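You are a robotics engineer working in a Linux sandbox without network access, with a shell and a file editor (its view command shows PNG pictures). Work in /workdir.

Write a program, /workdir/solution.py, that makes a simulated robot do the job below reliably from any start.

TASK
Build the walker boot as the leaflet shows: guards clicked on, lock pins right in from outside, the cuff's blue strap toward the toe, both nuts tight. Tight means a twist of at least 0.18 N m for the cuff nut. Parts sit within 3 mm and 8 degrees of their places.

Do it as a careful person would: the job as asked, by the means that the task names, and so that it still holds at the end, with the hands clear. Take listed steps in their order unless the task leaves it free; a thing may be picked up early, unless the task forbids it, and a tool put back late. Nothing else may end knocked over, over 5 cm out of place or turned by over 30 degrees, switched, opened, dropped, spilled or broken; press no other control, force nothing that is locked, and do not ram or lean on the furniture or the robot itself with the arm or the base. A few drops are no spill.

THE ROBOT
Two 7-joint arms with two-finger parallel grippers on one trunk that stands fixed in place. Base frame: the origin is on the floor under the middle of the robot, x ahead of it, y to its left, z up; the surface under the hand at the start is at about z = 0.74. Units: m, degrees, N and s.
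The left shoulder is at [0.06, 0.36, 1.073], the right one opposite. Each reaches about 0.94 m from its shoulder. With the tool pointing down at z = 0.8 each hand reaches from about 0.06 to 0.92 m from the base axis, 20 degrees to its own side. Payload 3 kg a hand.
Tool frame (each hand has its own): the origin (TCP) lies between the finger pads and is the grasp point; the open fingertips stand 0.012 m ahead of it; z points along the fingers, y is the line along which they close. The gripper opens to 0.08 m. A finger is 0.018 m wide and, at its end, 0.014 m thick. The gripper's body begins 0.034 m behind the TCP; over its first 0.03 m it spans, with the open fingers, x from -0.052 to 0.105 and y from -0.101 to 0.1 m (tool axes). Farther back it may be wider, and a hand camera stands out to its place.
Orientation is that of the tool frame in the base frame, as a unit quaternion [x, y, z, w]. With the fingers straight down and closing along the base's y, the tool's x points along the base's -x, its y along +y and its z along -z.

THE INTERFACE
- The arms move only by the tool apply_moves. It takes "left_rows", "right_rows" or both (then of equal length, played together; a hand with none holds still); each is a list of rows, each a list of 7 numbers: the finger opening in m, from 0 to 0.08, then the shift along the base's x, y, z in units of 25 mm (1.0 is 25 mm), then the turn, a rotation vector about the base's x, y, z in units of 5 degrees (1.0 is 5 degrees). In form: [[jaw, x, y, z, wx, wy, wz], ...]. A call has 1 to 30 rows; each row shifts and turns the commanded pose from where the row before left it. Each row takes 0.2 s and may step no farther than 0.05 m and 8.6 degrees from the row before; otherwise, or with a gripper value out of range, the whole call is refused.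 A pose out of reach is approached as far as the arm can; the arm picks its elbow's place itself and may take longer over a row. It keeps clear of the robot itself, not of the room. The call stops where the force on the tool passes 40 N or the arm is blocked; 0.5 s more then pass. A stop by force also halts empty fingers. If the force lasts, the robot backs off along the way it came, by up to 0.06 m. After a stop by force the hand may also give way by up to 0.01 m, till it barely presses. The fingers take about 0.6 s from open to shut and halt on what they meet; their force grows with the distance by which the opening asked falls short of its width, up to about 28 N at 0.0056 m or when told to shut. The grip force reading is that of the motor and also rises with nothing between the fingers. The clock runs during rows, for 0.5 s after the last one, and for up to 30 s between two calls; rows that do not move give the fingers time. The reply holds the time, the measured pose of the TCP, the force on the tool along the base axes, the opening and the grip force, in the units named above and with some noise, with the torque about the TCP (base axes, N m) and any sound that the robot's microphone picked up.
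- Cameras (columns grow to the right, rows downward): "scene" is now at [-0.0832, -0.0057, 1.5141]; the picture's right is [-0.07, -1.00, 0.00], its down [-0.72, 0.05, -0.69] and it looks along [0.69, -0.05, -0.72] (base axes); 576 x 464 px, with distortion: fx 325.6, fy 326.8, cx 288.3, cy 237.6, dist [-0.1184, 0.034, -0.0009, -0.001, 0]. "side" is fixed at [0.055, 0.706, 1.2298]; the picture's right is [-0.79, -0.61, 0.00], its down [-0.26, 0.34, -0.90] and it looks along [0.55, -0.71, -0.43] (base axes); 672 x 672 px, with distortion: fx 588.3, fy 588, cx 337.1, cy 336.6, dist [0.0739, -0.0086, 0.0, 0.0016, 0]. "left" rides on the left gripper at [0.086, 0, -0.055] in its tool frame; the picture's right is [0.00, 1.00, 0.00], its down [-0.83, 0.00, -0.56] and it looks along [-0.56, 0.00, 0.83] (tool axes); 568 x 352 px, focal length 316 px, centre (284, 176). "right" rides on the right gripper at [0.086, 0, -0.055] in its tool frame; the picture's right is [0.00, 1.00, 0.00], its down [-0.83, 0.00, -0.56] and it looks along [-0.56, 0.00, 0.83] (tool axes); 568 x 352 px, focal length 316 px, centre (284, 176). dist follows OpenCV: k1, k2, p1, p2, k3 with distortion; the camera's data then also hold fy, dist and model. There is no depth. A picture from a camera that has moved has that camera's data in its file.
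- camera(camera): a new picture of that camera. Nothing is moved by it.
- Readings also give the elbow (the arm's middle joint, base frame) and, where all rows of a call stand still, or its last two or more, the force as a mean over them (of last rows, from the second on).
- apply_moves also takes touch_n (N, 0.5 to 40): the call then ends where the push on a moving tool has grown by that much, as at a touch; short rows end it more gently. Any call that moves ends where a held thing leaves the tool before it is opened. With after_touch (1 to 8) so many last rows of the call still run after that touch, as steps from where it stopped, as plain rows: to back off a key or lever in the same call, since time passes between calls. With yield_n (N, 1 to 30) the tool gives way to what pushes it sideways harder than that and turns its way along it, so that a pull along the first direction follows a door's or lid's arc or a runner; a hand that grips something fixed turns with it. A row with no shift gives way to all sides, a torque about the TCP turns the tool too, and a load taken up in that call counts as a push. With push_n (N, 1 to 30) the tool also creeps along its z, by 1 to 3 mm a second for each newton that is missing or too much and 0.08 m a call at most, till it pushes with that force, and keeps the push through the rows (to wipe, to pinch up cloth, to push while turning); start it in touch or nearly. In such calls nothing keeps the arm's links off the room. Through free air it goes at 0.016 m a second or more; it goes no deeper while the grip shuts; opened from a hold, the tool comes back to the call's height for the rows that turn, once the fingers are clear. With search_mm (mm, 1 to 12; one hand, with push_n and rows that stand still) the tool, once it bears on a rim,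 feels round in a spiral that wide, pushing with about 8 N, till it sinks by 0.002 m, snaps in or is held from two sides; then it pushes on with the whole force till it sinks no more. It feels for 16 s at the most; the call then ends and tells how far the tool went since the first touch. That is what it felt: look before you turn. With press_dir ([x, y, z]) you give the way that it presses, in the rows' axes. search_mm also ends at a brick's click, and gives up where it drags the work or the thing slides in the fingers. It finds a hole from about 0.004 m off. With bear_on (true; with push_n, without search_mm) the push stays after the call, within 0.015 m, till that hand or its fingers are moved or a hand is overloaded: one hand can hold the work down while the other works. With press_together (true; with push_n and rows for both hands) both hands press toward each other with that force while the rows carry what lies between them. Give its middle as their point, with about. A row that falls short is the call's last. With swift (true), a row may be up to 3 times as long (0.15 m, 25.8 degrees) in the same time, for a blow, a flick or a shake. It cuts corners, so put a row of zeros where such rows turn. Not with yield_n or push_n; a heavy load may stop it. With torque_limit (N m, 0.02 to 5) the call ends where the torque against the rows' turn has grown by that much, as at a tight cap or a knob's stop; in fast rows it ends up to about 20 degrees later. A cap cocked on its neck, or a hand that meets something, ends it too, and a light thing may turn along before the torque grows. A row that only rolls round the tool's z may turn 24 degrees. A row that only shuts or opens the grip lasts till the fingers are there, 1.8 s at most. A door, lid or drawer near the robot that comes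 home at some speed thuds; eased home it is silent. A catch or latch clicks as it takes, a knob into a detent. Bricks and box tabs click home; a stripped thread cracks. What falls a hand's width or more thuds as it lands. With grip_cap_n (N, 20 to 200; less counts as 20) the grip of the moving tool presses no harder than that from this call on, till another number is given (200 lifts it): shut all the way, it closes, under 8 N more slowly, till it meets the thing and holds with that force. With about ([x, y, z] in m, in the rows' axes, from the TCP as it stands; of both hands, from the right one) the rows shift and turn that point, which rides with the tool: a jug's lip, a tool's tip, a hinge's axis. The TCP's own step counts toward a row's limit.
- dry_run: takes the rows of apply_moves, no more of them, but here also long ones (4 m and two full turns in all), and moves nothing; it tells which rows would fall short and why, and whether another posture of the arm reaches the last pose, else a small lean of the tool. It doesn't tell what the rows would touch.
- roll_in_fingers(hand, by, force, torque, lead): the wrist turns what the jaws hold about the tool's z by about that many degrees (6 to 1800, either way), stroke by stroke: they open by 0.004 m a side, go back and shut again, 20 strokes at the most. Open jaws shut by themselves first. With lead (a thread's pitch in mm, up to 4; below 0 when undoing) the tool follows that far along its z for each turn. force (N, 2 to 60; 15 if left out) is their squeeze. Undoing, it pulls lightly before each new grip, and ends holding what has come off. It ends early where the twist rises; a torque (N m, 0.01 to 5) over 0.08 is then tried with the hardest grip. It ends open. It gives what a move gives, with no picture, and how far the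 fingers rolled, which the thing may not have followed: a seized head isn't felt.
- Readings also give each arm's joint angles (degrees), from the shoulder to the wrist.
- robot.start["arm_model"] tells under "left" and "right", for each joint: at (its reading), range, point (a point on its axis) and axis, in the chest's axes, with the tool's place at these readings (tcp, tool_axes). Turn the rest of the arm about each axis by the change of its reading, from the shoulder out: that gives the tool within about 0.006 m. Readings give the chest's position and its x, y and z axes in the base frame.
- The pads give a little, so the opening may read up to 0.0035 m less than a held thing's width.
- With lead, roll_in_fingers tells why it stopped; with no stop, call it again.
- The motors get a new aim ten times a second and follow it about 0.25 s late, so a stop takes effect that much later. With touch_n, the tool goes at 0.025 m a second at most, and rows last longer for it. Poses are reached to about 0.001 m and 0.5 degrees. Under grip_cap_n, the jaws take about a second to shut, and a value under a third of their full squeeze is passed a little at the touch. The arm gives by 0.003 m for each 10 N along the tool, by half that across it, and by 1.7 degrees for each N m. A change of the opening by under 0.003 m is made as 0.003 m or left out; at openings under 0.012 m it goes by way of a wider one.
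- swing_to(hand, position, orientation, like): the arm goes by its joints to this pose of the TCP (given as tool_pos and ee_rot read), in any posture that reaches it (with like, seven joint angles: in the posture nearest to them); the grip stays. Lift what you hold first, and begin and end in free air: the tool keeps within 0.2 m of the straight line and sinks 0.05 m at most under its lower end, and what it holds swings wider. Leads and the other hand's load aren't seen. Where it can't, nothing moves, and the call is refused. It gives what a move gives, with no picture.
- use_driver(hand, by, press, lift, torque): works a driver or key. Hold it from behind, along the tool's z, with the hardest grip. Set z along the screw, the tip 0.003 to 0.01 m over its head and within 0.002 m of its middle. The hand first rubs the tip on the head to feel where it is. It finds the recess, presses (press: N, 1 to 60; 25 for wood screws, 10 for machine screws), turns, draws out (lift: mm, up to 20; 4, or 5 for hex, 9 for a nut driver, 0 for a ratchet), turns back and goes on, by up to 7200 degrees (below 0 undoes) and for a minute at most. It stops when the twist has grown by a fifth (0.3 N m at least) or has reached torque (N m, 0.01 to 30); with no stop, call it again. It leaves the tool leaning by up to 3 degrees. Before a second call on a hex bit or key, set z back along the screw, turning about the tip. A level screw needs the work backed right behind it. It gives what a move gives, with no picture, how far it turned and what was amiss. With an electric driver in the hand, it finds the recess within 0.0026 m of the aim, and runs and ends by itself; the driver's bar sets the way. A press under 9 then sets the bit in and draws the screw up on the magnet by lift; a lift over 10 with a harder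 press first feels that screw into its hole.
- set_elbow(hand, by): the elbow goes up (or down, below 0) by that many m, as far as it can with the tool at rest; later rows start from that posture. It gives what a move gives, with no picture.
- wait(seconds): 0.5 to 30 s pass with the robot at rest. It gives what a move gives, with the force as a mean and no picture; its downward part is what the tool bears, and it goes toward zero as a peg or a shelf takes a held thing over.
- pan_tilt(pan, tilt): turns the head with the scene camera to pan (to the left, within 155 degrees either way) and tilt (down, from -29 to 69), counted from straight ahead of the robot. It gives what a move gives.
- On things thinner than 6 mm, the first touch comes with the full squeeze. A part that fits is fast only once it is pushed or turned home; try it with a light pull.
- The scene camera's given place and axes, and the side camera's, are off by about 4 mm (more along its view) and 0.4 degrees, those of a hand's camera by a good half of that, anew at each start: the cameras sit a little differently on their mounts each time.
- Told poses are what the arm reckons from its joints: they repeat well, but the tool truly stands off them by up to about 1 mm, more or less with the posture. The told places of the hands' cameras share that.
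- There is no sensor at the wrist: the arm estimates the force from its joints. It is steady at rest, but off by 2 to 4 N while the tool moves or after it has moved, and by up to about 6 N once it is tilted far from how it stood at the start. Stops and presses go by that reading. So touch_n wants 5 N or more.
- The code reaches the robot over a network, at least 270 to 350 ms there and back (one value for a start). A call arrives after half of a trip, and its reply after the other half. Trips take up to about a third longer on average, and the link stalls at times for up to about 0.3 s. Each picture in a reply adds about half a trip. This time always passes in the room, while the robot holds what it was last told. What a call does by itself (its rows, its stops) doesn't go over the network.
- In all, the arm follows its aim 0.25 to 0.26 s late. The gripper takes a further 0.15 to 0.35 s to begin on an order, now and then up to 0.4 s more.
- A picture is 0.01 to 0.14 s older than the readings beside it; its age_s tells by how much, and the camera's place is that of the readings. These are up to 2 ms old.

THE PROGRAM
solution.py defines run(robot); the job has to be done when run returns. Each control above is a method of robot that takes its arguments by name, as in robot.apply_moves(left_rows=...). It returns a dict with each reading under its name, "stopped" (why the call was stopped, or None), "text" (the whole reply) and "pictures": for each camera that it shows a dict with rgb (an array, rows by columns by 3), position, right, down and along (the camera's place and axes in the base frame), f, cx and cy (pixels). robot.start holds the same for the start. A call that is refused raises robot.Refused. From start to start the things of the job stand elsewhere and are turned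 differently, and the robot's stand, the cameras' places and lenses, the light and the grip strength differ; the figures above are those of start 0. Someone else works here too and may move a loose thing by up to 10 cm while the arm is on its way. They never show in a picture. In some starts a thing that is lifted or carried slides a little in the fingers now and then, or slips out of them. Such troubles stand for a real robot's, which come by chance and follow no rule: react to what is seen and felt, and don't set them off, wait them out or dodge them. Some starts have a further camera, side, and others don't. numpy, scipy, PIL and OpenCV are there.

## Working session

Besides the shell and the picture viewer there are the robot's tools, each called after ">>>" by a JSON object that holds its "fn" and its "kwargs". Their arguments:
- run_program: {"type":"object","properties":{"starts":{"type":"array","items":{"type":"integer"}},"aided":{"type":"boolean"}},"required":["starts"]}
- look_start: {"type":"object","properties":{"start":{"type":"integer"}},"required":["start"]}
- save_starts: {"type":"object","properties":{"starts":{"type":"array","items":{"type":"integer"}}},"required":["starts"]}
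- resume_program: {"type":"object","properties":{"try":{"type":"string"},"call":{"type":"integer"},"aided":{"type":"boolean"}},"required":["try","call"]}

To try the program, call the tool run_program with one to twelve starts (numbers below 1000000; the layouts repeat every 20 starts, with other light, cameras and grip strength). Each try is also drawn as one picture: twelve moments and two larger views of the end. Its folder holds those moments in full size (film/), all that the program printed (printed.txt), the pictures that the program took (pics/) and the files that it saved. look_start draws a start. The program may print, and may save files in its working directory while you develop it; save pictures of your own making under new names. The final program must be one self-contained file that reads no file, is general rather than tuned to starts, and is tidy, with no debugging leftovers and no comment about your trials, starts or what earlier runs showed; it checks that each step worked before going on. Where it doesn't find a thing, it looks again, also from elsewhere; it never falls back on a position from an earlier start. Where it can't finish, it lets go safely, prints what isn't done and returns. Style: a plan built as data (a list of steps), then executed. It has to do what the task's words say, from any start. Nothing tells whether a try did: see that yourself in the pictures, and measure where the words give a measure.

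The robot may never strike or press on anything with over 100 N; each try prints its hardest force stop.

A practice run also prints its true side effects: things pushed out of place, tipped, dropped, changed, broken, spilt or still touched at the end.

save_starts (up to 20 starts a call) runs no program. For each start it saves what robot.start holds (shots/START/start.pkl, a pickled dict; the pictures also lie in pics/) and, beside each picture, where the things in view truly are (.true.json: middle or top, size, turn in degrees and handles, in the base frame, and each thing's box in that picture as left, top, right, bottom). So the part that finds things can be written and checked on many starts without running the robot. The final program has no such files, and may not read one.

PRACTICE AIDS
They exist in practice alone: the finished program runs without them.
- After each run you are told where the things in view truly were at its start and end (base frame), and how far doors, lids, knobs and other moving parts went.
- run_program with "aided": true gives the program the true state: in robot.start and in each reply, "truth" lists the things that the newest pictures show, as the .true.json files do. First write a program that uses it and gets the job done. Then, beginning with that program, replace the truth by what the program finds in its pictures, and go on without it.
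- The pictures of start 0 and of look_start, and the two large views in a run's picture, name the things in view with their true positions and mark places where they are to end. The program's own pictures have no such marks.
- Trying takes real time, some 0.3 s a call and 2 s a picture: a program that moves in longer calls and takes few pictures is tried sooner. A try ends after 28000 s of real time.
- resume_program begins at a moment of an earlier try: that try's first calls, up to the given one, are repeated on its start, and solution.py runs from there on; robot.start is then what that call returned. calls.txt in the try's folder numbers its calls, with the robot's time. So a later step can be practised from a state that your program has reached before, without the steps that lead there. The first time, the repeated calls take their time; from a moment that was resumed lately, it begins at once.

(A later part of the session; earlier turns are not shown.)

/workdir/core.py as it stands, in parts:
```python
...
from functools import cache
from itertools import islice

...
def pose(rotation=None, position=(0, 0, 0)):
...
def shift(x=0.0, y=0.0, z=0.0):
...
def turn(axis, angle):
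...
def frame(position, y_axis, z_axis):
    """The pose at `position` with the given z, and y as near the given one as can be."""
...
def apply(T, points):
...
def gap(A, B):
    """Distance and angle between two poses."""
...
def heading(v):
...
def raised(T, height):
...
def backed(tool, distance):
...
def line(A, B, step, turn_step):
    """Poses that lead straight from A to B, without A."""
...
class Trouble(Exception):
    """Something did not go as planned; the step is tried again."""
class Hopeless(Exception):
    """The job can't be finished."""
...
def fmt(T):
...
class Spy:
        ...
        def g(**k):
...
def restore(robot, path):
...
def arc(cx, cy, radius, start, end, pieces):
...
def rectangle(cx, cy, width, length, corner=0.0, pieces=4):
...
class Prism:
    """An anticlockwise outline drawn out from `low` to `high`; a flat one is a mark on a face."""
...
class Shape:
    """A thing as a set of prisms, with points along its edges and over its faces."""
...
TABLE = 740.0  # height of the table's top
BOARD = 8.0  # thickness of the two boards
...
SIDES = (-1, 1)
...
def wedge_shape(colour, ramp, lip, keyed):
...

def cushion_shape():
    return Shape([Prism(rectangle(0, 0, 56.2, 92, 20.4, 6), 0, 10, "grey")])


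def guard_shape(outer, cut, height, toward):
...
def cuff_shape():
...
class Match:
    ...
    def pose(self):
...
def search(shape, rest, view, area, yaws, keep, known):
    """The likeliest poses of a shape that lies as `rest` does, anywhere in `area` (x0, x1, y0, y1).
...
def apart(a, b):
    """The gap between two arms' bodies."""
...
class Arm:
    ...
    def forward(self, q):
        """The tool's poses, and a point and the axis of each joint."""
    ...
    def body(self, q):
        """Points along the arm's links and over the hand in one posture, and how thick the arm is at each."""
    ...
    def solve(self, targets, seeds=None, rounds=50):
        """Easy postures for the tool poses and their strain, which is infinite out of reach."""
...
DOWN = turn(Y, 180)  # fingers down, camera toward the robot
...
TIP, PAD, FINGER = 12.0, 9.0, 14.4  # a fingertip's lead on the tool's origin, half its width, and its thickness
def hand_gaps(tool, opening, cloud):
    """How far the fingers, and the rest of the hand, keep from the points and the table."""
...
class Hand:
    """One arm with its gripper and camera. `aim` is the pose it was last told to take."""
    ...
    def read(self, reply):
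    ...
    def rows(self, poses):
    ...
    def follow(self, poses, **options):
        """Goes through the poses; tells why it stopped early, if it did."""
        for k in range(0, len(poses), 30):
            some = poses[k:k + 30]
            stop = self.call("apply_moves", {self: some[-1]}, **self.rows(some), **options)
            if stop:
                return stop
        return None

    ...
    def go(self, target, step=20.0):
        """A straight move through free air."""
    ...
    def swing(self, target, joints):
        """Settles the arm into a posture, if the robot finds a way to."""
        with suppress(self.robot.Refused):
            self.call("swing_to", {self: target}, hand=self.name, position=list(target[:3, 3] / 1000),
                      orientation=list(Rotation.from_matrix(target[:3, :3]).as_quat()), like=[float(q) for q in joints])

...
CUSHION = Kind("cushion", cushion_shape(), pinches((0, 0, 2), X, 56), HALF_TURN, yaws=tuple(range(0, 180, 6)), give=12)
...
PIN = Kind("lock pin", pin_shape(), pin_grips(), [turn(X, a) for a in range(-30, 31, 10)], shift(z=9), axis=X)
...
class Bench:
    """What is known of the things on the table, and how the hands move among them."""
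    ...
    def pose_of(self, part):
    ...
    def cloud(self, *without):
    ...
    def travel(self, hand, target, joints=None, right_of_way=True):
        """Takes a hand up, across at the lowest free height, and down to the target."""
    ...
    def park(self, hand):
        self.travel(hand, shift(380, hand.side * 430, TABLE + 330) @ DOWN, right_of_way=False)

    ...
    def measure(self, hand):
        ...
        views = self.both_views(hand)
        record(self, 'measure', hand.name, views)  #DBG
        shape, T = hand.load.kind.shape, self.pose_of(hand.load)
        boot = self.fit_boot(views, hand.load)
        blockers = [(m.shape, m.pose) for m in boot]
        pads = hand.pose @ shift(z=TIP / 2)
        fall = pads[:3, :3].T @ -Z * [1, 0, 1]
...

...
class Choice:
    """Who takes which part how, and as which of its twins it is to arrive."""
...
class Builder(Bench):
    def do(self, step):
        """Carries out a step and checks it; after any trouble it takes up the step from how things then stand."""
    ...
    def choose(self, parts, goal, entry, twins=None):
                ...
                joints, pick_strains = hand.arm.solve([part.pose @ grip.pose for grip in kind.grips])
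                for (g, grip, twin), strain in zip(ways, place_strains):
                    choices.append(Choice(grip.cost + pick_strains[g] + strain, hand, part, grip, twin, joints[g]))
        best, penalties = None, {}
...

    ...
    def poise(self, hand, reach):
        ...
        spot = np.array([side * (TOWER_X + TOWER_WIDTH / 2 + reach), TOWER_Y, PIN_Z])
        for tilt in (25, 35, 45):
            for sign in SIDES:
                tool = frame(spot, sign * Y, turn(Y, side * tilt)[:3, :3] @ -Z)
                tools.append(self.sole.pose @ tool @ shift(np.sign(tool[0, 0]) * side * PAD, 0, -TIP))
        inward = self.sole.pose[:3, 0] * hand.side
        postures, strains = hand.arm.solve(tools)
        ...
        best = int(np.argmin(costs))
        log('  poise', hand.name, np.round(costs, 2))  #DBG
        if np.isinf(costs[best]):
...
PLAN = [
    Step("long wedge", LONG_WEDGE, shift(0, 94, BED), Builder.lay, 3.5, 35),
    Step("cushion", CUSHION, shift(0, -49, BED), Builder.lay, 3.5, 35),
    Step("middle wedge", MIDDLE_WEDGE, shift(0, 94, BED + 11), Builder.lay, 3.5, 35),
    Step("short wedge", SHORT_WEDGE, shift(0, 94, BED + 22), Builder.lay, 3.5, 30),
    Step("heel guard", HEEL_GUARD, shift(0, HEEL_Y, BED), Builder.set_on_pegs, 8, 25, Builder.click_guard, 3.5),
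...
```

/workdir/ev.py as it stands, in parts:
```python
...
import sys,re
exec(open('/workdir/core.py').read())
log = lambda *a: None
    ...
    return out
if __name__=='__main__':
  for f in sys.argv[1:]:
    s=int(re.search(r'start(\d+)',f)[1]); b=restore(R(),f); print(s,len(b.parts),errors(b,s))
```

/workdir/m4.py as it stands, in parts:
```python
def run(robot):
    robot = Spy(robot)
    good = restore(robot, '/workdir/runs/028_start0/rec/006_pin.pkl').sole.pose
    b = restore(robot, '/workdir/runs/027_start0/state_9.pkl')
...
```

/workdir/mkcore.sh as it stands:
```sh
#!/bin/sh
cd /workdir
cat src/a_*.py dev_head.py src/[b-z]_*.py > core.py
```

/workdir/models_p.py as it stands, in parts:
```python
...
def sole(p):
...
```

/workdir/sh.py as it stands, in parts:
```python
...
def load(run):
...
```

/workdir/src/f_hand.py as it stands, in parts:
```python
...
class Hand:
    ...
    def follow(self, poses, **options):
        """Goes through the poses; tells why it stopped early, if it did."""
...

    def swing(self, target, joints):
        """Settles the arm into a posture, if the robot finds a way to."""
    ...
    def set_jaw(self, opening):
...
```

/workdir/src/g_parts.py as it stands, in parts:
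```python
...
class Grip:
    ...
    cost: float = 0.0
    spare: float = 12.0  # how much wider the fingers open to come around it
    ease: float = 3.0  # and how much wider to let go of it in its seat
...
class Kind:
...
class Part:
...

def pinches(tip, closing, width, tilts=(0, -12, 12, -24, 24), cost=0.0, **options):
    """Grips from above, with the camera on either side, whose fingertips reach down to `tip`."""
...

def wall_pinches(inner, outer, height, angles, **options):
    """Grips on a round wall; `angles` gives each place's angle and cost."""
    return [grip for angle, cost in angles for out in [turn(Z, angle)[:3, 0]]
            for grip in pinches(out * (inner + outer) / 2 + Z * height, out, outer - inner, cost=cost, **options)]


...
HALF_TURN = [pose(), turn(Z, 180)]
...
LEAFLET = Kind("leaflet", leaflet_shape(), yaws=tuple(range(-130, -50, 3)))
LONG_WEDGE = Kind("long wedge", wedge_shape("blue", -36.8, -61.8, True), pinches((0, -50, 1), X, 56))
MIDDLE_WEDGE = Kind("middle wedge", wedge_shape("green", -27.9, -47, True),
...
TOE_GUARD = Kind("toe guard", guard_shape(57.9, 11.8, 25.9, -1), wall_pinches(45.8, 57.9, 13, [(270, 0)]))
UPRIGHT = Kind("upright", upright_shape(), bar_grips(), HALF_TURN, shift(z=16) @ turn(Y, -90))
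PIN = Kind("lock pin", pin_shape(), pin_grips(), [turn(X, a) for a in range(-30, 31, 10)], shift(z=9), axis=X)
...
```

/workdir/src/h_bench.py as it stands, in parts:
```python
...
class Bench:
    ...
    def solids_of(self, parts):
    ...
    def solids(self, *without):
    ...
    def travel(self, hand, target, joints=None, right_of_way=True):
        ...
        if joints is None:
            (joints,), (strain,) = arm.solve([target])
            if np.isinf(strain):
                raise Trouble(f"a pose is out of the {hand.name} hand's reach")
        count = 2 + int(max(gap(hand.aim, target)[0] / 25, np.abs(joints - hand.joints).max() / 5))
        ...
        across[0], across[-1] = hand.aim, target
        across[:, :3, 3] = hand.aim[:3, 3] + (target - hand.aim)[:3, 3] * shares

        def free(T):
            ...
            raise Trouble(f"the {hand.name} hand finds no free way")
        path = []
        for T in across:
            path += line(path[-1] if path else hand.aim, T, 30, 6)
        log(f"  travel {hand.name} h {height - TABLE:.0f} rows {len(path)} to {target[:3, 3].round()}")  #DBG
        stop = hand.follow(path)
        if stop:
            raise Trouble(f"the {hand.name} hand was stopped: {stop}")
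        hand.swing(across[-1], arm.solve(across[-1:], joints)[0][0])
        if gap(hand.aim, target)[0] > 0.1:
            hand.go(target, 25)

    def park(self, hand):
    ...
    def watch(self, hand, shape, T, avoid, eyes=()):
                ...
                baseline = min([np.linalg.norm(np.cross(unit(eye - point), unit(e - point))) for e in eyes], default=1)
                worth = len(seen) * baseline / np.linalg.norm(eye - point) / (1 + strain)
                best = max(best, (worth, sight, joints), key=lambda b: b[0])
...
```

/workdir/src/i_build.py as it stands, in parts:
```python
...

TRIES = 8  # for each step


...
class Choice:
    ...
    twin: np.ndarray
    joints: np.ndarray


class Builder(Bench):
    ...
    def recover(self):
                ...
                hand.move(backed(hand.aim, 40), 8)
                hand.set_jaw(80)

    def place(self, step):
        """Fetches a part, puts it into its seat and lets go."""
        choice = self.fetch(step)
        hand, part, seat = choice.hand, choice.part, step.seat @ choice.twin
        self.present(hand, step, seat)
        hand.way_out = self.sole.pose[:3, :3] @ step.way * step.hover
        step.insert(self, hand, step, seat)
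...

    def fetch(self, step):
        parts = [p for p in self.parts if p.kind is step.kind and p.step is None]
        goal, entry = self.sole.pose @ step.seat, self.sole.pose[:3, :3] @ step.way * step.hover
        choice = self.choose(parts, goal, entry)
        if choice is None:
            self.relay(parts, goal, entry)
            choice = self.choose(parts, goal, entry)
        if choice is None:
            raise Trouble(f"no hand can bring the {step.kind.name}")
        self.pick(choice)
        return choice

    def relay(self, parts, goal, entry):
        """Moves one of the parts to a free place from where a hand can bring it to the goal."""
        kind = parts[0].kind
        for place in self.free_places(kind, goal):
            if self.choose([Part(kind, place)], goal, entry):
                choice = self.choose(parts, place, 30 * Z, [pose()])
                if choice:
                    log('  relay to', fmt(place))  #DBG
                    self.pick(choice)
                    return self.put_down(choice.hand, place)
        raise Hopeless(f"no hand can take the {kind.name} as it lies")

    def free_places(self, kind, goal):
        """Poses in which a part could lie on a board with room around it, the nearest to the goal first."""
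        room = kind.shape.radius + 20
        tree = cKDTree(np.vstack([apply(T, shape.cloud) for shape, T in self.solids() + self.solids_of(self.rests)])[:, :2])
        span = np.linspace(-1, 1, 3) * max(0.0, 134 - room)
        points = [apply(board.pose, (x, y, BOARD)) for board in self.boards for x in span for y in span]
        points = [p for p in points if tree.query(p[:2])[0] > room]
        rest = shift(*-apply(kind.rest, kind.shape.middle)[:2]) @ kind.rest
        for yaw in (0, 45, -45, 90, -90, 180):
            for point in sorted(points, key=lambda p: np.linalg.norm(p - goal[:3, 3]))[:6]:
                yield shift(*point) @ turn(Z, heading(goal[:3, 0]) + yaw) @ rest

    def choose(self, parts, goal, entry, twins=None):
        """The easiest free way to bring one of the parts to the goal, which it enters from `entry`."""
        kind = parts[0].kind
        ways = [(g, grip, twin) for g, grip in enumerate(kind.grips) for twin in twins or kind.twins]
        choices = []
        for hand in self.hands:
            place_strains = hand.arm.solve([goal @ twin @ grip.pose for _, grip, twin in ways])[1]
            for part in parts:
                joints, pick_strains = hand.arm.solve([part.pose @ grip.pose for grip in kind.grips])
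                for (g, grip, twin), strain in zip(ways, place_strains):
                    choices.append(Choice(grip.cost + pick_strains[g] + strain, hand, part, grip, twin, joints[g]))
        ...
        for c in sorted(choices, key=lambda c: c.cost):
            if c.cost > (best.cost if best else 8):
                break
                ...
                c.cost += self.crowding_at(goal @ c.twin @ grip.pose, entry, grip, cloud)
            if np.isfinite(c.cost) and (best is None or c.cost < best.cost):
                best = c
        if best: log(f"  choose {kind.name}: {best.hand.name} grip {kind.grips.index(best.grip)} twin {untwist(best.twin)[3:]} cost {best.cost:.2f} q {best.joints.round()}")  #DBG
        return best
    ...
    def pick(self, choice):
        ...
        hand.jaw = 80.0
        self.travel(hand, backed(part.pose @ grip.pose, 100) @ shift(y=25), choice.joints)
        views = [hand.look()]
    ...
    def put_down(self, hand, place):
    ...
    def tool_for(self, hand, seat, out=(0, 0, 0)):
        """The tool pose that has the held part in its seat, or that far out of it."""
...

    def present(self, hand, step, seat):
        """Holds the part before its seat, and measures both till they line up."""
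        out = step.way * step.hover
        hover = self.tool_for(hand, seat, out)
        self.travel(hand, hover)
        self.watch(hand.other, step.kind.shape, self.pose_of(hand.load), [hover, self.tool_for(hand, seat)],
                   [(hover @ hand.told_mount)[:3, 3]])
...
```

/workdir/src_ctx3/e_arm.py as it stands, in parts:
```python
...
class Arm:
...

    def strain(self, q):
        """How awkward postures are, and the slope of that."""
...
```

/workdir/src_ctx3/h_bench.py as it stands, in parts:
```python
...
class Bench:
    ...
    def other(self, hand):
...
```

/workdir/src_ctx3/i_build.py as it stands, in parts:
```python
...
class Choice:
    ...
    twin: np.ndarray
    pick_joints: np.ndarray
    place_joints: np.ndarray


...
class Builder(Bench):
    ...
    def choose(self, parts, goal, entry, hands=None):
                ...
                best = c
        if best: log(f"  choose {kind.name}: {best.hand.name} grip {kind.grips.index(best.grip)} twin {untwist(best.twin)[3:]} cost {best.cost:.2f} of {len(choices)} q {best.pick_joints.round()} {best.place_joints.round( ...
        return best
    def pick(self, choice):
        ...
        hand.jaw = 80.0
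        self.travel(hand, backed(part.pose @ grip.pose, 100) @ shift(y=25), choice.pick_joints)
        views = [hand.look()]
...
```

```bash
cd /workdir && python3 - <<'E'
s=open('src/c_models.py').read()
s=s.replace('''def cushion_shape():
    return Shape([Prism(rectangle(0, 0, 56.2, 92, 20.4, 6), 0, 10, "grey")])''','''def cushion_shape(width=56.2):
    return Shape([Prism(rectangle(0, 0, 56.2, 92, 20.4, 6) * [width / 56.2, 1], 0, 10, "grey")])''')
open('src/c_models.py','w').write(s)
s=open('src/h_bench.py').read()
s=s.replace('''        shape, T = hand.load.kind.shape, self.pose_of(hand.load)
        boot = self.fit_boot''','''        shape, T = hand.load.kind.shape, self.pose_of(hand.load)
        if hand.load.kind is CUSHION:
            shape = cushion_shape(hand.width + 1.3)  # the grip squashes it
        boot = self.fit_boot''')
s=s.replace("self.travel(hand, shift(380, hand.side * 430, TABLE + 330) @ DOWN, right_of_way=False)",
 "self.travel(hand, shift(330, hand.side * 520, TABLE + 360) @ DOWN, right_of_way=False)")
open('src/h_bench.py','w').write(s)
s=open('src/i_build.py').read()
s=s.replace('''        for tilt in (25, 35, 45):
            for sign in SIDES:
                tool = frame(spot, sign * Y, turn(Y, side * tilt)[:3, :3] @ -Z)
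                tools.append(self.sole.pose @ tool @ shift(np.sign(tool[0, 0]) * side * PAD, 0, -TIP))
''','''        for roll, tilt, sign in product((0, -15, 15, -30, 30), (25, 32, 39, 46, 53), SIDES):
            tool = frame((0, 0, 0), sign * Y, turn(Y, side * tilt)[:3, :3] @ -Z)
            edge = shift(np.sign(tool[0, 0]) * side * PAD, 0, -TIP)
            tools.append(self.sole.pose @ shift(*spot) @ turn(X, roll) @ tool @ edge)
''')
s=s.replace("log('  poise', hand.name, np.round(costs, 2))","log('  poise', hand.name, best, np.round(costs[best], 2), np.isfinite(costs).sum())")
s=s.replace("Choice(grip.cost + pick_strains[g] + strain, hand","Choice(grip.cost + pick_strains[g] + strain + crossing, hand")
s=s.replace("                for (g, grip, twin), strain in zip(ways, place_strains):","                crossing = max(0.0, -hand.side * part.pose[1, 3] - 100) / 60\n                for (g, grip, twin), strain in zip(ways, place_strains):")
open('src/i_build.py','w').write(s)
s=open('src/a_base.py').read()
s=s.replace("import islice","import islice, product")
open('src/a_base.py','w').write(s)
E
cat > dry.py <<'E'
"""dry.py [layouts]: the plan with a perfect robot and no pictures"""
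import sys,glob,re,time
exec(open('/workdir/core.py').read())
OUT=[]
def log(*a):
    t=' '.join(map(str,a))
    if VERBOSE or re.search('!!|relay|poise|WARN|choose',t): OUT.append(t.strip())
print_=print
def print(*a): pass
show=record=lambda *a,**k:None
VERBOSE='-v' in sys.argv
class R:
    class Refused(Exception): pass
class V:
    def __init__(s,h): s.pose=h.pose@h.told_mount
B=None; STAT={}
def call(self,control,aims,**k):
    self.reply={'text':'heard: snap'}
    for h,aim in aims.items():
        if control=='swing_to': h.joints=np.array(k['like']); continue
        if control!='apply_moves': continue
        T=h.aim; touch='touch_n' in k; cloud=B.cloud(h.load,B.near); rows=k[h.name+'_rows']; STAT['rows']+=len(rows)
        worst=[9,9,999]
        for i,r in enumerate(rows):
            T=pose(Rotation.from_rotvec(np.array(r[4:])*5,degrees=True).as_matrix()@T[:3,:3],T[:3,3]+np.array(r[1:4])*25)
            if i%3==2 or i==len(rows)-1:
                q,s=h.arm.solve([T],h.joints,14); h.joints=q[0]
                if np.isinf(s[0]) and gap(h.arm.forward(q)[0][0],T)[0]>8: log('WARN unreachable',h.name,T[:3,3].round(),q[0].round())
                if not touch: worst=np.minimum(worst,[*hand_gaps(T,min(max(h.jaw,h.width),80),cloud),apart(h.arm.body(h.joints),h.other.arm.body(h.other.joints))])
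        if worst[0]<-2 or worst[1]<2 or worst[2]<62: log('WARN gaps',h.name,np.round(worst),T[:3,3].round(),sys._getframe(3).f_code.co_name,sys._getframe(4).f_code.co_name)
        h.aim=h.pose=aim
        h.width=h.jaw if h.jaw>0 else (h.want if B.picking else h.load.kind and h.grip.width if h.load else 0)
        if k.get('touch_n',0)>20:
            back=(aim-T)*0
            h.aim=h.pose=shift(*(-np.array(rows[0][1:4])*25*(len(rows)-(8 if len(aims)==1 else 2))))@aim
Hand.call=call; Hand.look=lambda s:V(s)
Bench.confirm=lambda *a:None; Bench.measure=lambda *a:None
def inspect(s,part,views):
    part.pose=s.pose_of(part); done=getattr(part,'seen',0); part.seen=1
    return np.r_[part.step.way*(8 if part.kind is PIN and not done else 0),0,0,0]
Bench.inspect=inspect
_pick=Builder.pick
def pick(s,c):
    s.picking=True; c.hand.want=c.grip.width; s.near=c.part; _pick(s,c); s.picking=False
Builder.pick=pick
_watch=Bench.watch
def watch(s,*a):
    r=_watch(s,*a)
    if not r: log('WARN no watch')
    return r
Bench.watch=watch
def one(f):
    global B
    B=b=restore(R(),f); b.picking=False; b.near=None; t=time.time(); STAT['rows']=0; OUT.clear()
    for h in b.hands: h.reply={'text':''}
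    for k,step in enumerate(PLAN):
        n=len(OUT)
        try: b.do(step)
        except Hopeless as e: log('!! HOPELESS',e)
        L=OUT[n:]; ch=[l for l in L if l.startswith('choose')]
        keep=list(dict.fromkeys(l for l in L if not l.startswith('choose') and not (l.startswith('poise') and float(l.split()[3])<2.5) or VERBOSE))
        if ch and float(re.search(r'cost (\S+)',ch[-1])[1])>3 and not VERBOSE: keep.append(ch[-1])
        OUT[n:]=[f'   {step.name}: {l}'[:150] for l in keep[:(99 if VERBOSE else 4)]]
        if not any(p.step is step for p in b.parts):
            p=next(p for p in b.parts if p.kind is step.kind and p.step is None); p.step,p.seat=step,step.seat
            for h in b.hands: h.load=None
    return f"{f} rows {STAT['rows']} t {time.time()-t:.0f}\n"+'\n'.join(OUT)
if __name__=='__main__':
    files={int(re.search(r'start(\d+)',f)[1])%20:f for f in sorted(glob.glob('/workdir/runs/0[3-9]*/state_0.pkl'))}
    want=[int(a) for a in sys.argv[1:] if a.isdigit()] or sorted(files)
    from multiprocessing import Pool
    with Pool(2) as P:
        for r in P.imap(one,[files[w] for w in want]): print_(r.replace('/workdir/runs/','').strip(),flush=True)
E
sh mkcore.sh; export OMP_NUM_THREADS=1 OPENBLAS_NUM_THREADS=1; time python3 dry.py
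```

```text
030_start21/state_0.pkl rows 2090 t 28
   right lock pin: !! TROUBLE a pose is out of the left hand's reach
   right lock pin: !! HOPELESS the right lock pin would not go on
   cuff: WARN gaps right [ 9.  9. 32.] [ 629. -275. 1068.] watch watch
030_start22/state_0.pkl rows 2200 t 25
   long wedge: WARN unreachable right [ 371. -350.  938.] [ 11. -30.  -7. 169. -20.  41. -90.]
   long wedge: WARN unreachable right [ 370. -342.  925.] [ 13. -28.  -8. 169. -21.  38. -99.]
   long wedge: WARN unreachable right [ 369. -335.  913.] [  14.  -25.   -9.  169.  -21.   35. -109.]
   long wedge: WARN unreachable right [ 368. -327.  901.] [  15.  -23.  -10.  169.  -19.   32. -120.]
   middle wedge: WARN unreachable right [ 366. -272.  865.] [ 13. -13.   5. 169.  28.  20. -68.]
   middle wedge: WARN unreachable right [ 360. -307.  865.] [  5. -15.   7. 169.  24.  21. -60.]
   middle wedge: WARN unreachable right [ 353. -343.  864.] [ -3. -18.   9. 169.  20.  22. -51.]
   middle wedge: WARN unreachable right [ 347. -378.  864.] [-10. -20.   9. 169.  13.  23. -42.]
   left upright: WARN unreachable left [337. 383. 886.] [ 12. -17.   1. 169. -55.  50. -32.]
   right lock pin: WARN unreachable left [335. 318. 853.] [ -3. -13.   4. 169.  57.  36.  24.]
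   right lock pin: WARN unreachable left [318. 327. 854.] [ -7. -18.   7. 169.  54.  36.  37.]
   right lock pin: WARN unreachable left [312. 329. 854.] [ -9. -20.  10. 169.  54.  37.  41.]
   right lock pin: WARN unreachable left [330. 310. 813.] [  0.  -2.   7. 169.  70.  27.  28.]
030_start23/state_0.pkl rows 2088 t 29
   right lock pin: !! TROUBLE a pose is out of the left hand's reach
   right lock pin: !! HOPELESS the right lock pin would not go on
   right lock pin: choose lock pin: left grip 2 twin [-30.   0.   0.] cost 3.04 q [ 11.  26.   8. 139.  38.  19.  55.]
030_start24/state_0.pkl rows 2153 t 27
   cuff: WARN gaps right [ 9.  9. 62.] [ 522. -247. 1145.] watch watch
030_start25/state_0.pkl rows 2097 t 26
   right lock pin: WARN no watch
030_start26/state_0.pkl rows 2081 t 26
   right upright: WARN unreachable right [ 352. -285.  964.] [ 17. -37.  -3. 169.  -4.  47.  12.]
   left lock pin: WARN no watch
030_start27/state_0.pkl rows 2232 t 25
   cushion: !! HOPELESS no hand can take the cushion as it lies
   left lock pin: WARN no watch
030_start28/state_0.pkl rows 2171 t 28
   cushion: choose cushion: right grip 9 twin [  0.   0. 180.] cost 3.38 q [  5.  38.   1. 110.   0.  56.   3.]
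   left lock pin: WARN no watch
030_start29/state_0.pkl rows 2245 t 25
   left lock pin: WARN no watch
030_start30/state_0.pkl rows 2183 t 26
   right lock pin: WARN no watch
031_start31/state_0.pkl rows 2342 t 26
   long wedge: WARN unreachable right [ 374. -423.  898.] [  -2.  -20.  -11.  169.  -18.   30. -145.]
   long wedge: WARN unreachable right [ 373. -422.  888.] [  -2.  -18.  -11.  169.  -16.   28. -155.]
   long wedge: WARN unreachable right [ 373. -422.  878.] [  -2.  -15.  -11.  169.  -13.   25. -167.]
   long wedge: WARN unreachable right [ 372. -421.  861.] [   5.  -12.  -19.  169.  -10.   21. -185.]
   right upright: WARN unreachable right [ 325. -201.  930.] [ 29. -29.   3. 169.   1.  38. -87.]
   right upright: WARN unreachable right [ 326. -234.  948.] [ 24. -36.   3. 169.   0.  44. -80.]
   right upright: WARN unreachable right [ 326. -267.  965.] [ 18. -42.   2. 169.  -0.  49. -73.]
   right upright: WARN unreachable right [ 327. -300.  983.] [ 13. -47.   1. 169.  -1.  54. -67.]
   right lock pin: WARN unreachable left [ 342.  254. 1037.] [ 13. -53.  16. 169.  -2.  52.   8.]
031_start32/state_0.pkl rows 2135 t 24
   long wedge: !! HOPELESS no hand can take the long wedge as it lies
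   left lock pin: WARN no watch
031_start33/state_0.pkl rows 2132 t 25
   heel guard: relay to (522.2,-246.1,747.9) yaw -72.5 tilt 0.0
   heel guard: choose heel guard: left grip 1 twin [0. 0. 0.] cost 4.32 q [ 48.  65.   3.  57.  -3.  58. -22.]
   right lock pin: WARN no watch
031_start34/state_0.pkl rows 2106 t 24
   cushion: !! HOPELESS no hand can take the cushion as it lies
   right upright: WARN unreachable right [ 341. -253.  956.] [ 19. -35.   2. 169.  -0.  45. -89.]
   right upright: WARN unreachable right [ 340. -283.  972.] [ 15. -40.   2. 169.  -1.  50. -82.]
   right upright: WARN unreachable right [ 339. -313.  988.] [ 10. -45.   1. 169.  -1.  54. -75.]
   right upright: WARN unreachable right [ 338. -342. 1004.] [  4. -48.   0. 169.  -2.  58. -69.]
   right lock pin: WARN unreachable left [333. 234. 854.] [ 19. -12.   5. 169.  78.  25.  32.]
   right lock pin: WARN unreachable left [319. 243. 855.] [ 18. -17.   7. 169.  75.  24.  46.]
   right lock pin: WARN unreachable left [349. 202. 879.] [ 23. -14.   6. 169.  69.  23.  57.]
   right lock pin: WARN unreachable left [349. 202. 962.] [ 14. -35.  10. 169.  47.  39.  79.]
real	3m4.213s
user	6m2.131s
sys	0m1.988s
```

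```bash
cd /workdir && cat > t7.py <<'E'
import sys
exec(open('core.py').read())
log = print
class R: pass
b = restore(R(), sys.argv[1]); K=int(sys.argv[2]); step = PLAN[K]
for s in PLAN[:K]:
    if not any(p.step is s for p in b.parts):
        p=next(p for p in b.parts if p.kind is s.kind and p.step is None); p.step,p.seat=s,s.seat
parts=[p for p in b.parts if p.kind is step.kind and p.seat is None]
goal=b.sole.pose@step.seat; tw=step.kind.twins[:2] if len(step.kind.twins)<3 else step.kind.twins[3:4]
def who(tools,w,part): return [(p.kind.name[:8],*g) for p in b.parts+b.boards+b.rests if p is not part for g in [np.round(np.min([hand_gaps(t,w,apply(b.pose_of(p),p.kind.shape.cloud)) for t in tools],0)).astype(int).tolist()] if g[0]<0 or g[1]<5][:3]
for part in parts[:1]:
  for gi,grip in enumerate(step.kind.grips):
    pick=part.pose@grip.pose
    print(gi,np.round([h.arm.solve([pick])[1][0] for h in b.hands],1), np.round([h.arm.solve([goal@t@grip.pose for t in tw])[1] for h in b.hands],1).ravel(), who([backed(pick,d) for d in (0,15,40,100)],grip.width+grip.spare,part),'|',
       [who([backed(goal@t@grip.pose,d) for d in (0,20,45)],grip.width+2,part) for t in tw])
E
python3 t7.py runs/030_start27/state_0.pkl 1 | cut -c1-190; python3 t7.py runs/031_start32/state_0.pkl 0 | cut -c1-190
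```

```text
0 [inf 0.3] [0.5 0.5 0.3 0.3] [('sole', 10, 0)] | [[], []]
1 [inf 0.2] [0.5 0.5 0.3 0.3] [('sole', 10, 0)] | [[], []]
2 [inf 0.3] [0.5 0.5 0.5 0.2] [('sole', 10, 0)] | [[], []]
3 [inf 0.3] [0.5 0.5 0.2 0.5] [('sole', 10, 0)] | [[], []]
4 [inf 0.4] [0.5 0.5 0.2 0.4] [('sole', 10, 0)] | [[], []]
5 [inf 0.2] [0.5 0.5 0.4 0.2] [('sole', 10, 0)] | [[], []]
6 [inf 0.3] [0.8 0.7 1.4 0.2] [('sole', 10, 0)] | [[], [('long wed', 30, 3)]]
7 [inf 1.5] [0.7 0.8 0.2 1.4] [('sole', 10, 0), ('heel gua', 10, 1)] | [[('long wed', 30, 3)], []]
8 [inf 1.6] [0.6 0.7 0.2 0.9] [('sole', 10, 0), ('heel gua', 10, 1)] | [[], []]
9 [inf 0.2] [0.7 0.6 0.9 0.2] [('sole', 10, 0)] | [[], []]
0 [inf 0.6] [0.7 0.2] [('short we', -4, 37)] | [[]]
1 [inf 0.3] [0.7 0.3] [('short we', -4, 37)] | [[]]
2 [inf 0.5] [0.6 0.4] [('short we', -5, 33)] | [[]]
3 [inf  1.] [1.  0.3] [('short we', -4, 40)] | [[('sole', -8, 5)]]
4 [inf 0.9] [0.9 0.2] [('short we', -4, 40)] | [[('sole', -8, 5)]]
5 [inf 0.2] [0.6 0.4] [('short we', -5, 33)] | [[]]
6 [inf 0.5] [0.8 0.9] [('short we', -5, 22)] | [[]]
7 [inf 1.6] [inf 0.3] [('short we', -4, 23)] | [[('sole', -10, 0)]]
8 [inf 1.6] [inf 0.2] [('short we', -4, 42)] | [[('sole', -10, 0)]]
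9 [inf 0.1] [0.7 1.2] [('short we', -5, 27)] | [[]]
```

```bash
cd /workdir && python3 - <<'E'
s=open('src/g_parts.py').read()
s=s.replace("spare: float = 12.0","spare: float = 9.0")
s=s.replace("tilts=(0, -12, 12, -24, 24)","tilts=(0, -12, 12, -24, 24, -36, 36)")
s=s.replace('''def wall_pinches(''','''def side_pinches(height, places, **options):
    """Grips on the two long sides of a wedge or the cushion; the first place along it is the best."""
    return [grip for y in places for grip in pinches((0, y, height), X, 56, cost=abs(y - places[0]) / 25, **options)]


def wall_pinches(''')
s=s.replace('''def wall_pinches(inner, outer, height, angles, **options):
    """Grips on a round wall; `angles` gives each place's angle and cost."""
    return [grip for angle, cost in angles for out in [turn(Z, angle)[:3, 0]]
            for grip in pinches(out * (inner + outer) / 2 + Z * height, out, outer - inner, cost=cost, **options)]
''','''def wall_pinches(inner, outer, height, middle, cost=0.0, **options):
    """Grips on a round wall, at the angle `middle` and to either side of it."""
    return [grip for aside in (0, -15, 15, -30, 30) for out in [turn(Z, middle + aside)[:3, 0]]
            for grip in pinches(out * (inner + outer) / 2 + Z * height, out, outer - inner,
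                                cost=cost + abs(aside) / 20, **options)]
''')
a=s.index('LONG_WEDGE = '); b=s.index('UPRIGHT = ')
s=s[:a]+'''LONG_WEDGE = Kind("long wedge", wedge_shape("blue", -36.8, -61.8, True), side_pinches(1, (-50, -30, -10, 6)))
MIDDLE_WEDGE = Kind("middle wedge", wedge_shape("green", -27.9, -47, True), side_pinches(1.5, (-8, -22, 6), short=7.5)
                    + side_pinches(6.5, (-8,), tilts=(0,), cost=4, spare=4))
SHORT_WEDGE = Kind("short wedge", wedge_shape("yellow", -23.9, -42, False), side_pinches(2.5, (-6, -18, 6)))
CUSHION = Kind("cushion", cushion_shape(), side_pinches(2, (0, -20, 20)), HALF_TURN, yaws=tuple(range(0, 180, 6)), give=12)
HEEL_GUARD = Kind("heel guard", guard_shape(51.9, 18, 39.9, 1), wall_pinches(39.8, 51.9, 29, 90, short=4.5))
TOE_GUARD = Kind("toe guard", guard_shape(57.9, 11.8, 25.9, -1), wall_pinches(45.8, 57.9, 13, 270))
'''+s[b:]
s=s.replace("def side_pinches(height, places, **options)","def side_pinches(height, places, cost=0.0, **options)").replace("cost=abs(y - places[0]) / 25","cost=cost + abs(y - places[0]) / 25")
a=s.index('CUFF = '); b=s.index('NUT = ')
s=s[:a]+'''CUFF = Kind("cuff", cuff_shape(), wall_pinches(42, 49.9, 24, 90, ease=8) + wall_pinches(44, 49.9, 16, 270, 0.3, ease=8))
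'''+s[b:]
open('src/g_parts.py','w').write(s)

s=open('src/h_bench.py').read()
s=s.replace("shift(330, hand.side * 520, TABLE + 360)","shift(400, hand.side * 520, TABLE + 370)")
s=s.replace('''        across[:, :3, 3] = hand.aim[:3, 3] + (target - hand.aim)[:3, 3] * shares
''','''        across[:, :3, 3] = arm.arc(hand.aim[:3, 3], target[:3, 3], count)
''')
s=s.replace('''        path = []
        for T in across:
            path += line(path[-1] if path else hand.aim, T, 30, 6)
        log(f"  travel {hand.name} h {height - TABLE:.0f} rows {len(path)} to {target[:3, 3].round()}")  #DBG
        stop = hand.follow(path)
        if stop:
            raise Trouble(f"the {hand.name} hand was stopped: {stop}")
''','''        log(f"  travel {hand.name} h {height - TABLE:.0f} to {target[:3, 3].round()}")  #DBG
        hand.pass_through(across)
''')
s=s.replace("worth = len(seen) * baseline","worth = (len(seen) + 5) * baseline")
open('src/h_bench.py','w').write(s)

s=open('src/e_arm.py').read()
s=s.replace('''    def strain(self, q):''','''    def arc(self, start, end, count):
        """Points from start to end that keep their distance from the shoulder."""
        shoulder = self.points[1] * [1, 1, 0]
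        ends = [(np.hypot(*p[:2]), np.arctan2(p[1], p[0]), p[2]) for p in (start - shoulder, end - shoulder)]
        radius, angle, z = np.linspace(*ends, count).T
        return shoulder + np.column_stack([radius * np.cos(angle), radius * np.sin(angle), z])

    def strain(self, q):''')
open('src/e_arm.py','w').write(s)

s=open('src/f_hand.py').read()
s=s.replace('''    def swing(self''','''    def pass_through(self, poses):
        """Goes through the poses in free air; it may cut short those at the end of its reach."""
        poses = list(poses)
        while poses:
            path = line(self.aim, poses.pop(0), 30, 6)
            while poses and len(path) < 28:
                path += line(path[-1], poses.pop(0), 30, 6)
            self.follow(path)
            if self.reply["stopped"]:
                raise Trouble(f"the {self.name} hand was stopped: {self.reply['stopped']}")

    def swing(self''')
open('src/f_hand.py','w').write(s)

s=open('src/i_build.py').read()
a=s.index('    def fetch('); b=s.index('    def free_places')
s=s[:a]+'''    def fetch(self, step):
        parts = [p for p in self.parts if p.kind is step.kind and p.step is None]
        goal, entry = self.sole.pose @ step.seat, self.sole.pose[:3, :3] @ step.way * step.hover
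        for _ in range(4):
            choice = self.choose(parts, goal, entry)
            if choice:
                self.pick(choice)
                return choice
            if not (self.relay(parts, goal, entry) or self.make_room(parts[0])):
                break
        raise Hopeless(f"no hand can take the {step.kind.name} as it lies")

    def relay(self, parts, goal, entry):
        """Moves one of the parts to a free place from where a hand can bring it to the goal; tells if it could."""
        kind = parts[0].kind
        places = self.free_places(kind, goal[:3, 3], heading(goal[:3, 0]))
        return self.set_aside(parts, (place for place in places if self.choose([Part(kind, place)], goal, entry)))

    def make_room(self, part):
        """Moves a neighbour of the part away from it; tells if it could."""
        def distance(T):
            return gap(T, part.pose)[0]
        for other in sorted(self.parts, key=lambda p: distance(p.pose)):
            if other.kind.grips and other.step is None and other is not part and distance(other.pose) < 170:
                places = self.free_places(other.kind, other.pose[:3, 3], heading(other.pose[:3, 0]))
                if self.set_aside([other], (place for place in places if distance(place) > 180)):
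                    return True
        return False

    def set_aside(self, parts, places):
        for place in islice(places, 8):
            choice = self.choose(parts, place, 30 * Z, [pose()])
            if choice:
                log('  relay to', fmt(place))  #DBG
                self.pick(choice)
                self.put_down(choice.hand, place)
                return True
        return False

'''+s[b:]
a=s.index('    def free_places'); b=s.index('    def choose')
s=s[:a]+'''    def free_places(self, kind, near, yaw):
        """Poses in which a part could lie on a board or beside the boot with room around it, the nearest first."""
        room = kind.shape.radius + 15
        span = np.linspace(-1, 1, 4) * max(0.0, 134 - room)
        on_boards = [apply(board.pose, (x, y, BOARD)) for board in self.boards for x in span for y in span]
        beside = [apply(self.sole.pose, (side * (80 + room), y, 0)) for side in SIDES for y in (-40, 20, 80)]
        things = np.vstack([apply(T, shape.cloud) for shape, T in self.solids() + self.solids_of(self.rests)])
        points = [p for points, cloud in ((on_boards, things), (beside, self.cloud())) for p in points
                  if np.linalg.norm(cloud[:, :2] - p[:2], axis=1).min() > room]
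        rest = shift(*-apply(kind.rest, kind.shape.middle)[:2]) @ kind.rest
        places = [(np.linalg.norm(p - near) + abs(a), shift(*p) @ turn(Z, yaw + a) @ rest)
                  for p in points for a in (0, -60, 60, -120, 120)]
        return [place for _, place in sorted(places, key=lambda p: p[0])[:40]]

'''+s[b:]
s=s.replace('''            place_strains = hand.arm.solve([goal @ twin @ grip.pose for _, grip, twin in ways])[1]
            for part in parts:
                joints, pick_strains = hand.arm.solve([part.pose @ grip.pose for grip in kind.grips])
''','''            places = [goal @ twin @ grip.pose for _, grip, twin in ways]
            place_strains = hand.arm.solve_pairs(places, [raised(shift(*entry) @ tool, 30) for tool in places])[1]
            for part in parts:
                picks = [part.pose @ grip.pose for grip in kind.grips]
                joints, pick_strains = hand.arm.solve_pairs(picks, [backed(tool, 100) for tool in picks])
''')
s=s.replace('''                hand.set_jaw(80)

    def place''','''                hand.set_jaw(80)
        for hand in self.hands:
            self.park(hand)

    def place''')
s=s.replace("        hover = self.tool_for(hand, seat, out)\n        self.travel(hand, hover)\n        self.watch","        hover = self.tool_for(hand, seat, out)\n        self.travel(hand, hover)\n        self.watch")
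open('src/i_build.py','w').write(s)
s=open('src/e_arm.py').read()
s=s.rstrip('\n')+'''

    def solve_pairs(self, targets, others):
        """Postures for the other poses, reached by way of the targets, and the greater strain of each pair."""
        joints, strains = self.solve(targets)
        joints, more = self.solve(others, joints, 20)
        return joints, np.maximum(strains, more)


'''
open('src/e_arm.py','w').write(s)
E
sed -i "s/self.reply={'text':'heard: snap'}/self.reply={'text':'heard: snap','stopped':None}/; s/>8: log('WARN unreachable'/>15: log('WARN unreachable'/; s/else 4)\]\]/else 3)]]/" dry.py
sh mkcore.sh; export OMP_NUM_THREADS=1 OPENBLAS_NUM_THREADS=1; time python3 dry.py
```

```text
030_start21/state_0.pkl rows 2180 t 26
030_start22/state_0.pkl rows 2292 t 26
   long wedge: choose long wedge: left grip 0 twin [0. 0. 0.] cost 4.96 q [60. 42.  5. 88. -3. 50. 61.]
   left upright: WARN unreachable left [337. 383. 886.] [ 12. -17.   1. 169. -55.  50. -32.]
   right lock pin: WARN unreachable left [318. 344. 845.] [-12. -10.   1. 169.  56.  43.  25.]
   right lock pin: WARN unreachable left [312. 346. 845.] [-13. -11.   2. 169.  56.  43.  27.]
   right lock pin: WARN unreachable left [335. 287. 878.] [  0. -17.   2. 169.  59.  43.  39.]
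030_start23/state_0.pkl rows 2387 t 33
   right lock pin: !! TROUBLE a pose is out of the left hand's reach
   right lock pin: !! HOPELESS the right lock pin would not go on
   right lock pin: choose lock pin: left grip 2 twin [-30.   0.   0.] cost 3.16 q [ 12.  10.   2. 142.  29.  32.  62.]
030_start24/state_0.pkl rows 2162 t 27
   cuff: WARN gaps right [ 9.  9. 59.] [ 522. -247. 1145.] travel watch
030_start25/state_0.pkl rows 2084 t 26
   right lock pin: WARN no watch
030_start26/state_0.pkl rows 2075 t 26
   left lock pin: WARN no watch
030_start27/state_0.pkl rows 2358 t 26
   cushion: choose cushion: right grip 31 twin [0. 0. 0.] cost 3.60 q [  0.   8.   0. 151.  -2.   9.  -0.]
   left lock pin: WARN no watch
030_start28/state_0.pkl rows 2210 t 27
   left lock pin: WARN no watch
030_start29/state_0.pkl rows 2308 t 26
   left lock pin: WARN no watch
030_start30/state_0.pkl rows 2159 t 27
   right lock pin: WARN no watch
031_start31/state_0.pkl rows 2333 t 27
   long wedge: WARN unreachable right [ 361. -427.  995.] [-27. -41.  -1. 169.  44.  53.  -7.]
   long wedge: WARN unreachable right [ 359. -427.  984.] [-31. -41.   3. 169.  52.  53.  -5.]
   long wedge: WARN unreachable right [ 356. -427.  973.] [-34. -42.   6. 169.  59.  53.  -2.]
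031_start32/state_0.pkl rows 2355 t 27
   long wedge: choose long wedge: right grip 50 twin [0. 0. 0.] cost 7.40 q [ -9.  -5.  -2. 165. 103.   8.  58.]
   left lock pin: WARN no watch
031_start33/state_0.pkl rows 2053 t 25
   heel guard: choose heel guard: right grip 44 twin [0. 0. 0.] cost 4.16 q [ -5.  18.   1. 126.  20.  32. -81.]
   right lock pin: WARN no watch
031_start34/state_0.pkl rows 2672 t 52
   cushion: relay to (394.8,-374.2,748.0) yaw -149.9 tilt 0.0
   cushion: relay to (515.1,54.2,739.6) yaw 128.6 tilt 0.0
   cushion: relay to (387.6,65.8,739.6) yaw -89.9 tilt 0.0
   right lock pin: WARN gaps right [ 9.  9. 28.] [319. 243. 990.] travel pick
   right lock pin: WARN gaps right [ 9.  9. 37.] [319. 243. 855.] go travel
   right lock pin: WARN gaps right [ 9.  9. 57.] [ 500.    5. 1005.] travel present
real	3m37.385s
user	6m37.303s
sys	0m1.706s
```

```bash
cd /workdir && python3 - <<'E'
s=open('src/i_build.py').read()
a=s.index('        for _ in range(4):\n            choice = self.choose(parts, goal, entry)'); b=s.index('    def make_room')
s=s[:a]+'''        for _ in range(4):
            for limit in (EASY, AWKWARD):
                choice = self.choose(parts, goal, entry, limit)
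                if choice:
                    self.pick(choice)
                    return choice
                if self.relay(parts, goal, entry, limit):
                    break
            else:
                if not self.make_room(parts[0]):
                    break
        raise Hopeless(f"no hand can take the {step.kind.name} as it lies")

    def relay(self, parts, goal, entry, limit):
        """Moves one of the parts to a free place from where a hand can bring it to the goal; tells if it could."""
        kind = parts[0].kind
        places = self.free_places(kind, goal[:3, 3], heading(goal[:3, 0]))
        return self.set_aside(parts, (p for p in places if self.choose([Part(kind, p)], goal, entry, limit - 0.5)), limit)

'''+s[b:]
s=s.replace("if distance(place) > 180)):","if distance(place) > 180), AWKWARD):")
s=s.replace("def set_aside(self, parts, places):","def set_aside(self, parts, places, limit):").replace("self.choose(parts, place, 30 * Z, [pose()])","self.choose(parts, place, 30 * Z, limit, [pose()])")
s=s.replace("def choose(self, parts, goal, entry, twins=None):","def choose(self, parts, goal, entry, limit, twins=None):")
s=s.replace("if c.cost > (best.cost if best else 8):","if c.cost > limit:")
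s=s.replace('''            if np.isfinite(c.cost) and (best is None or c.cost < best.cost):
                best = c''','''            if c.cost < limit:
                best, limit = c, c.cost''')
s=s.replace("TRIES = 8  # for each step","TRIES = 8  # for each step\nEASY, AWKWARD = 4.5, 9.0  # limits on the cost of a way to take and place a part")
s=s.replace("    joints: np.ndarray\n","    pick_joints: np.ndarray\n    place_joints: np.ndarray\n")
s=s.replace("place_strains = hand.arm.solve_pairs(places, [raised(shift(*entry) @ tool, 30) for tool in places])[1]",
 "ends, place_strains = hand.arm.solve_pairs(places, [raised(shift(*entry) @ tool, 30) for tool in places])")
s=s.replace('''                for (g, grip, twin), strain in zip(ways, place_strains):
                    choices.append(Choice(grip.cost + pick_strains[g] + strain + crossing, hand, part, grip, twin, joints[g]))''',
'''                for (g, grip, twin), end, strain in zip(ways, ends, place_strains):
                    cost = grip.cost + pick_strains[g] + strain + crossing
                    choices.append(Choice(cost, hand, part, grip, twin, joints[g], end))''')
s=s.replace("best.joints.round()}","best.pick_joints.round()} {best.place_joints.round()}").replace("choice.joints","choice.pick_joints")
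s=s.replace("self.present(hand, step, seat)\n","self.present(hand, step, seat, choice.place_joints)\n").replace("def present(self, hand, step, seat):","def present(self, hand, step, seat, joints):")
s=s.replace("        self.travel(hand, hover)\n","        self.travel(hand, hover, joints)\n")
open('src/i_build.py','w').write(s)
s=open('src/h_bench.py').read()
s=s.replace('''            hand.go(target, 25)
''','''            hand.pass_through([target])
        if gap(hand.aim, target)[0] > 0.1:
            hand.go(target)
''')
s=s.replace('''            (joints,), (strain,) = arm.solve([target])
            if np.isinf(strain):
                raise''','''            (joints,), (strain,) = min(arm.solve([target]), arm.solve([target], hand.joints), key=lambda way: way[1][0])
            if np.isinf(strain):
                raise''')
open('src/h_bench.py','w').write(s)
s=open('dry.py').read()
s=s.replace("worst=[9,9,999]","worst=[9,9,999,99]; tree=cKDTree(cloud)")
s=s.replace("h.other.arm.body(h.other.joints))])","h.other.arm.body(h.other.joints)),tree.query(h.arm.body(h.joints)[0][:32])[0].min()-60])")
s=s.replace("or worst[2]<62:","or worst[2]<62 or worst[3]<5:")
s=s.replace("if not r: log('WARN no watch')","if not r: log('WARN no watch',a[0].name,a[3][0][:3,3].round(),a[0].other.joints.round())")
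open('dry.py','w').write(s)
E
sh mkcore.sh; export OMP_NUM_THREADS=1 OPENBLAS_NUM_THREADS=1; python3 dry.py 2 3 6 10 12 14; python3 t7.py runs/031_start34/state_0.pkl 1 | cut -c1-140 | awk 'NR%5==1'
```

```text
030_start22/state_0.pkl rows 2392 t 32
   long wedge: relay to (398.8,-77.9,740.0) yaw -110.3 tilt 0.0
   left upright: WARN unreachable left [337. 383. 886.] [ 12. -17.   1. 169. -55.  50. -32.]
   right lock pin: relay to (451.7,-65.0,749.0) yaw 69.7 tilt 0.0
   right lock pin: WARN unreachable left [318. 344. 845.] [-12. -10.   1. 169.  56.  43.  25.]
   right lock pin: WARN unreachable left [312. 346. 845.] [-13. -11.   2. 169.  56.  43.  27.]
030_start23/state_0.pkl rows 3573 t 43
   right lock pin: !! TROUBLE the lock pin has to be gripped anew
   right lock pin: !! HOPELESS the right lock pin would not go on
   right lock pin: choose lock pin: left grip 2 twin [-30.   0.   0.] cost 3.16 q [ 12.  10.   2. 142.  29.  32.  62.] [ 49.  72.  -4.  44. -34.  62.
030_start26/state_0.pkl rows 2066 t 27
   left lock pin: WARN no watch left [543.  33. 796.] [ 41.  60.   2.  65.  -8.  93. -63.]
030_start30/state_0.pkl rows 2163 t 30
   right lock pin: WARN no watch right [595. -76. 796.] [ 48.  49.  -2.  89. -48.  53.  -3.]
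031_start32/state_0.pkl rows 2421 t 32
   long wedge: choose long wedge: right grip 50 twin [0. 0. 0.] cost 7.40 q [ -9.  -5.  -2. 165. 103.   8.  58.] [11. 38.  2. 95.  8. 70. 18.]
   left lock pin: WARN no watch left [630. -86. 796.] [ 35.  40.  -2. 105. -55.  47.   3.]
031_start34/state_0.pkl rows 2658 t 81
   cushion: relay to (394.8,-374.2,748.0) yaw -149.9 tilt 0.0
   cushion: relay to (515.1,54.2,739.6) yaw 128.6 tilt 0.0
   cushion: relay to (387.6,65.8,739.6) yaw -89.9 tilt 0.0
   right lock pin: WARN gaps right [ 9.  9. 28. 99.] [319. 243. 990.] travel pick
   right lock pin: WARN gaps right [ 9.  9. 42. 99.] [319. 243. 855.] travel pick
   right lock pin: WARN gaps right [ 9.  9. 57. 94.] [ 500.    5. 1005.] travel present
0 [0.8 0.3] [0.4 0.4 0.3 0.3] [('sole', 9, 1)] | [[], []]
5 [inf 0.2] [0.5 0.4 0.6 0.2] [('sole', 9, 1)] | [[], []]
10 [inf 0.3] [inf 0.5 3.9 0.3] [('sole', 9, -3), ('leaflet', 9, -3), ('long wed', 9, -3)] | [[], [('sole', 1, 0), ('long wed', 30, 0)]]
15 [0.9 0.2] [0.4 0.4 0.3 0.3] [('sole', 9, 1)] | [[], []]
20 [inf 0.3] [1.3 0.4 1.9 0.3] [('sole', 9, 1)] | [[], [('long wed', 30, 2)]]
25 [1.2 4.2] [0.4 inf 0.3 3.6] [('sole', 9, -1), ('leaflet', 9, -1), ('long wed', 9, -1)] | [[('sole', 1, 0), ('long wed', 30, 0)], [('sole'
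30 [0.9 0.2] [0.5 0.4 0.6 0.3] [('sole', 9, 1)] | [[], []]
35 [0.9 2.4] [0.4 1.3 0.3 1.9] [('heel gua', 9, 1)] | [[('long wed', 30, 2)], []]
40 [0.9 4.9] [0.5 0.9 0.2 1.4] [('heel gua', 9, 0)] | [[], []]
```

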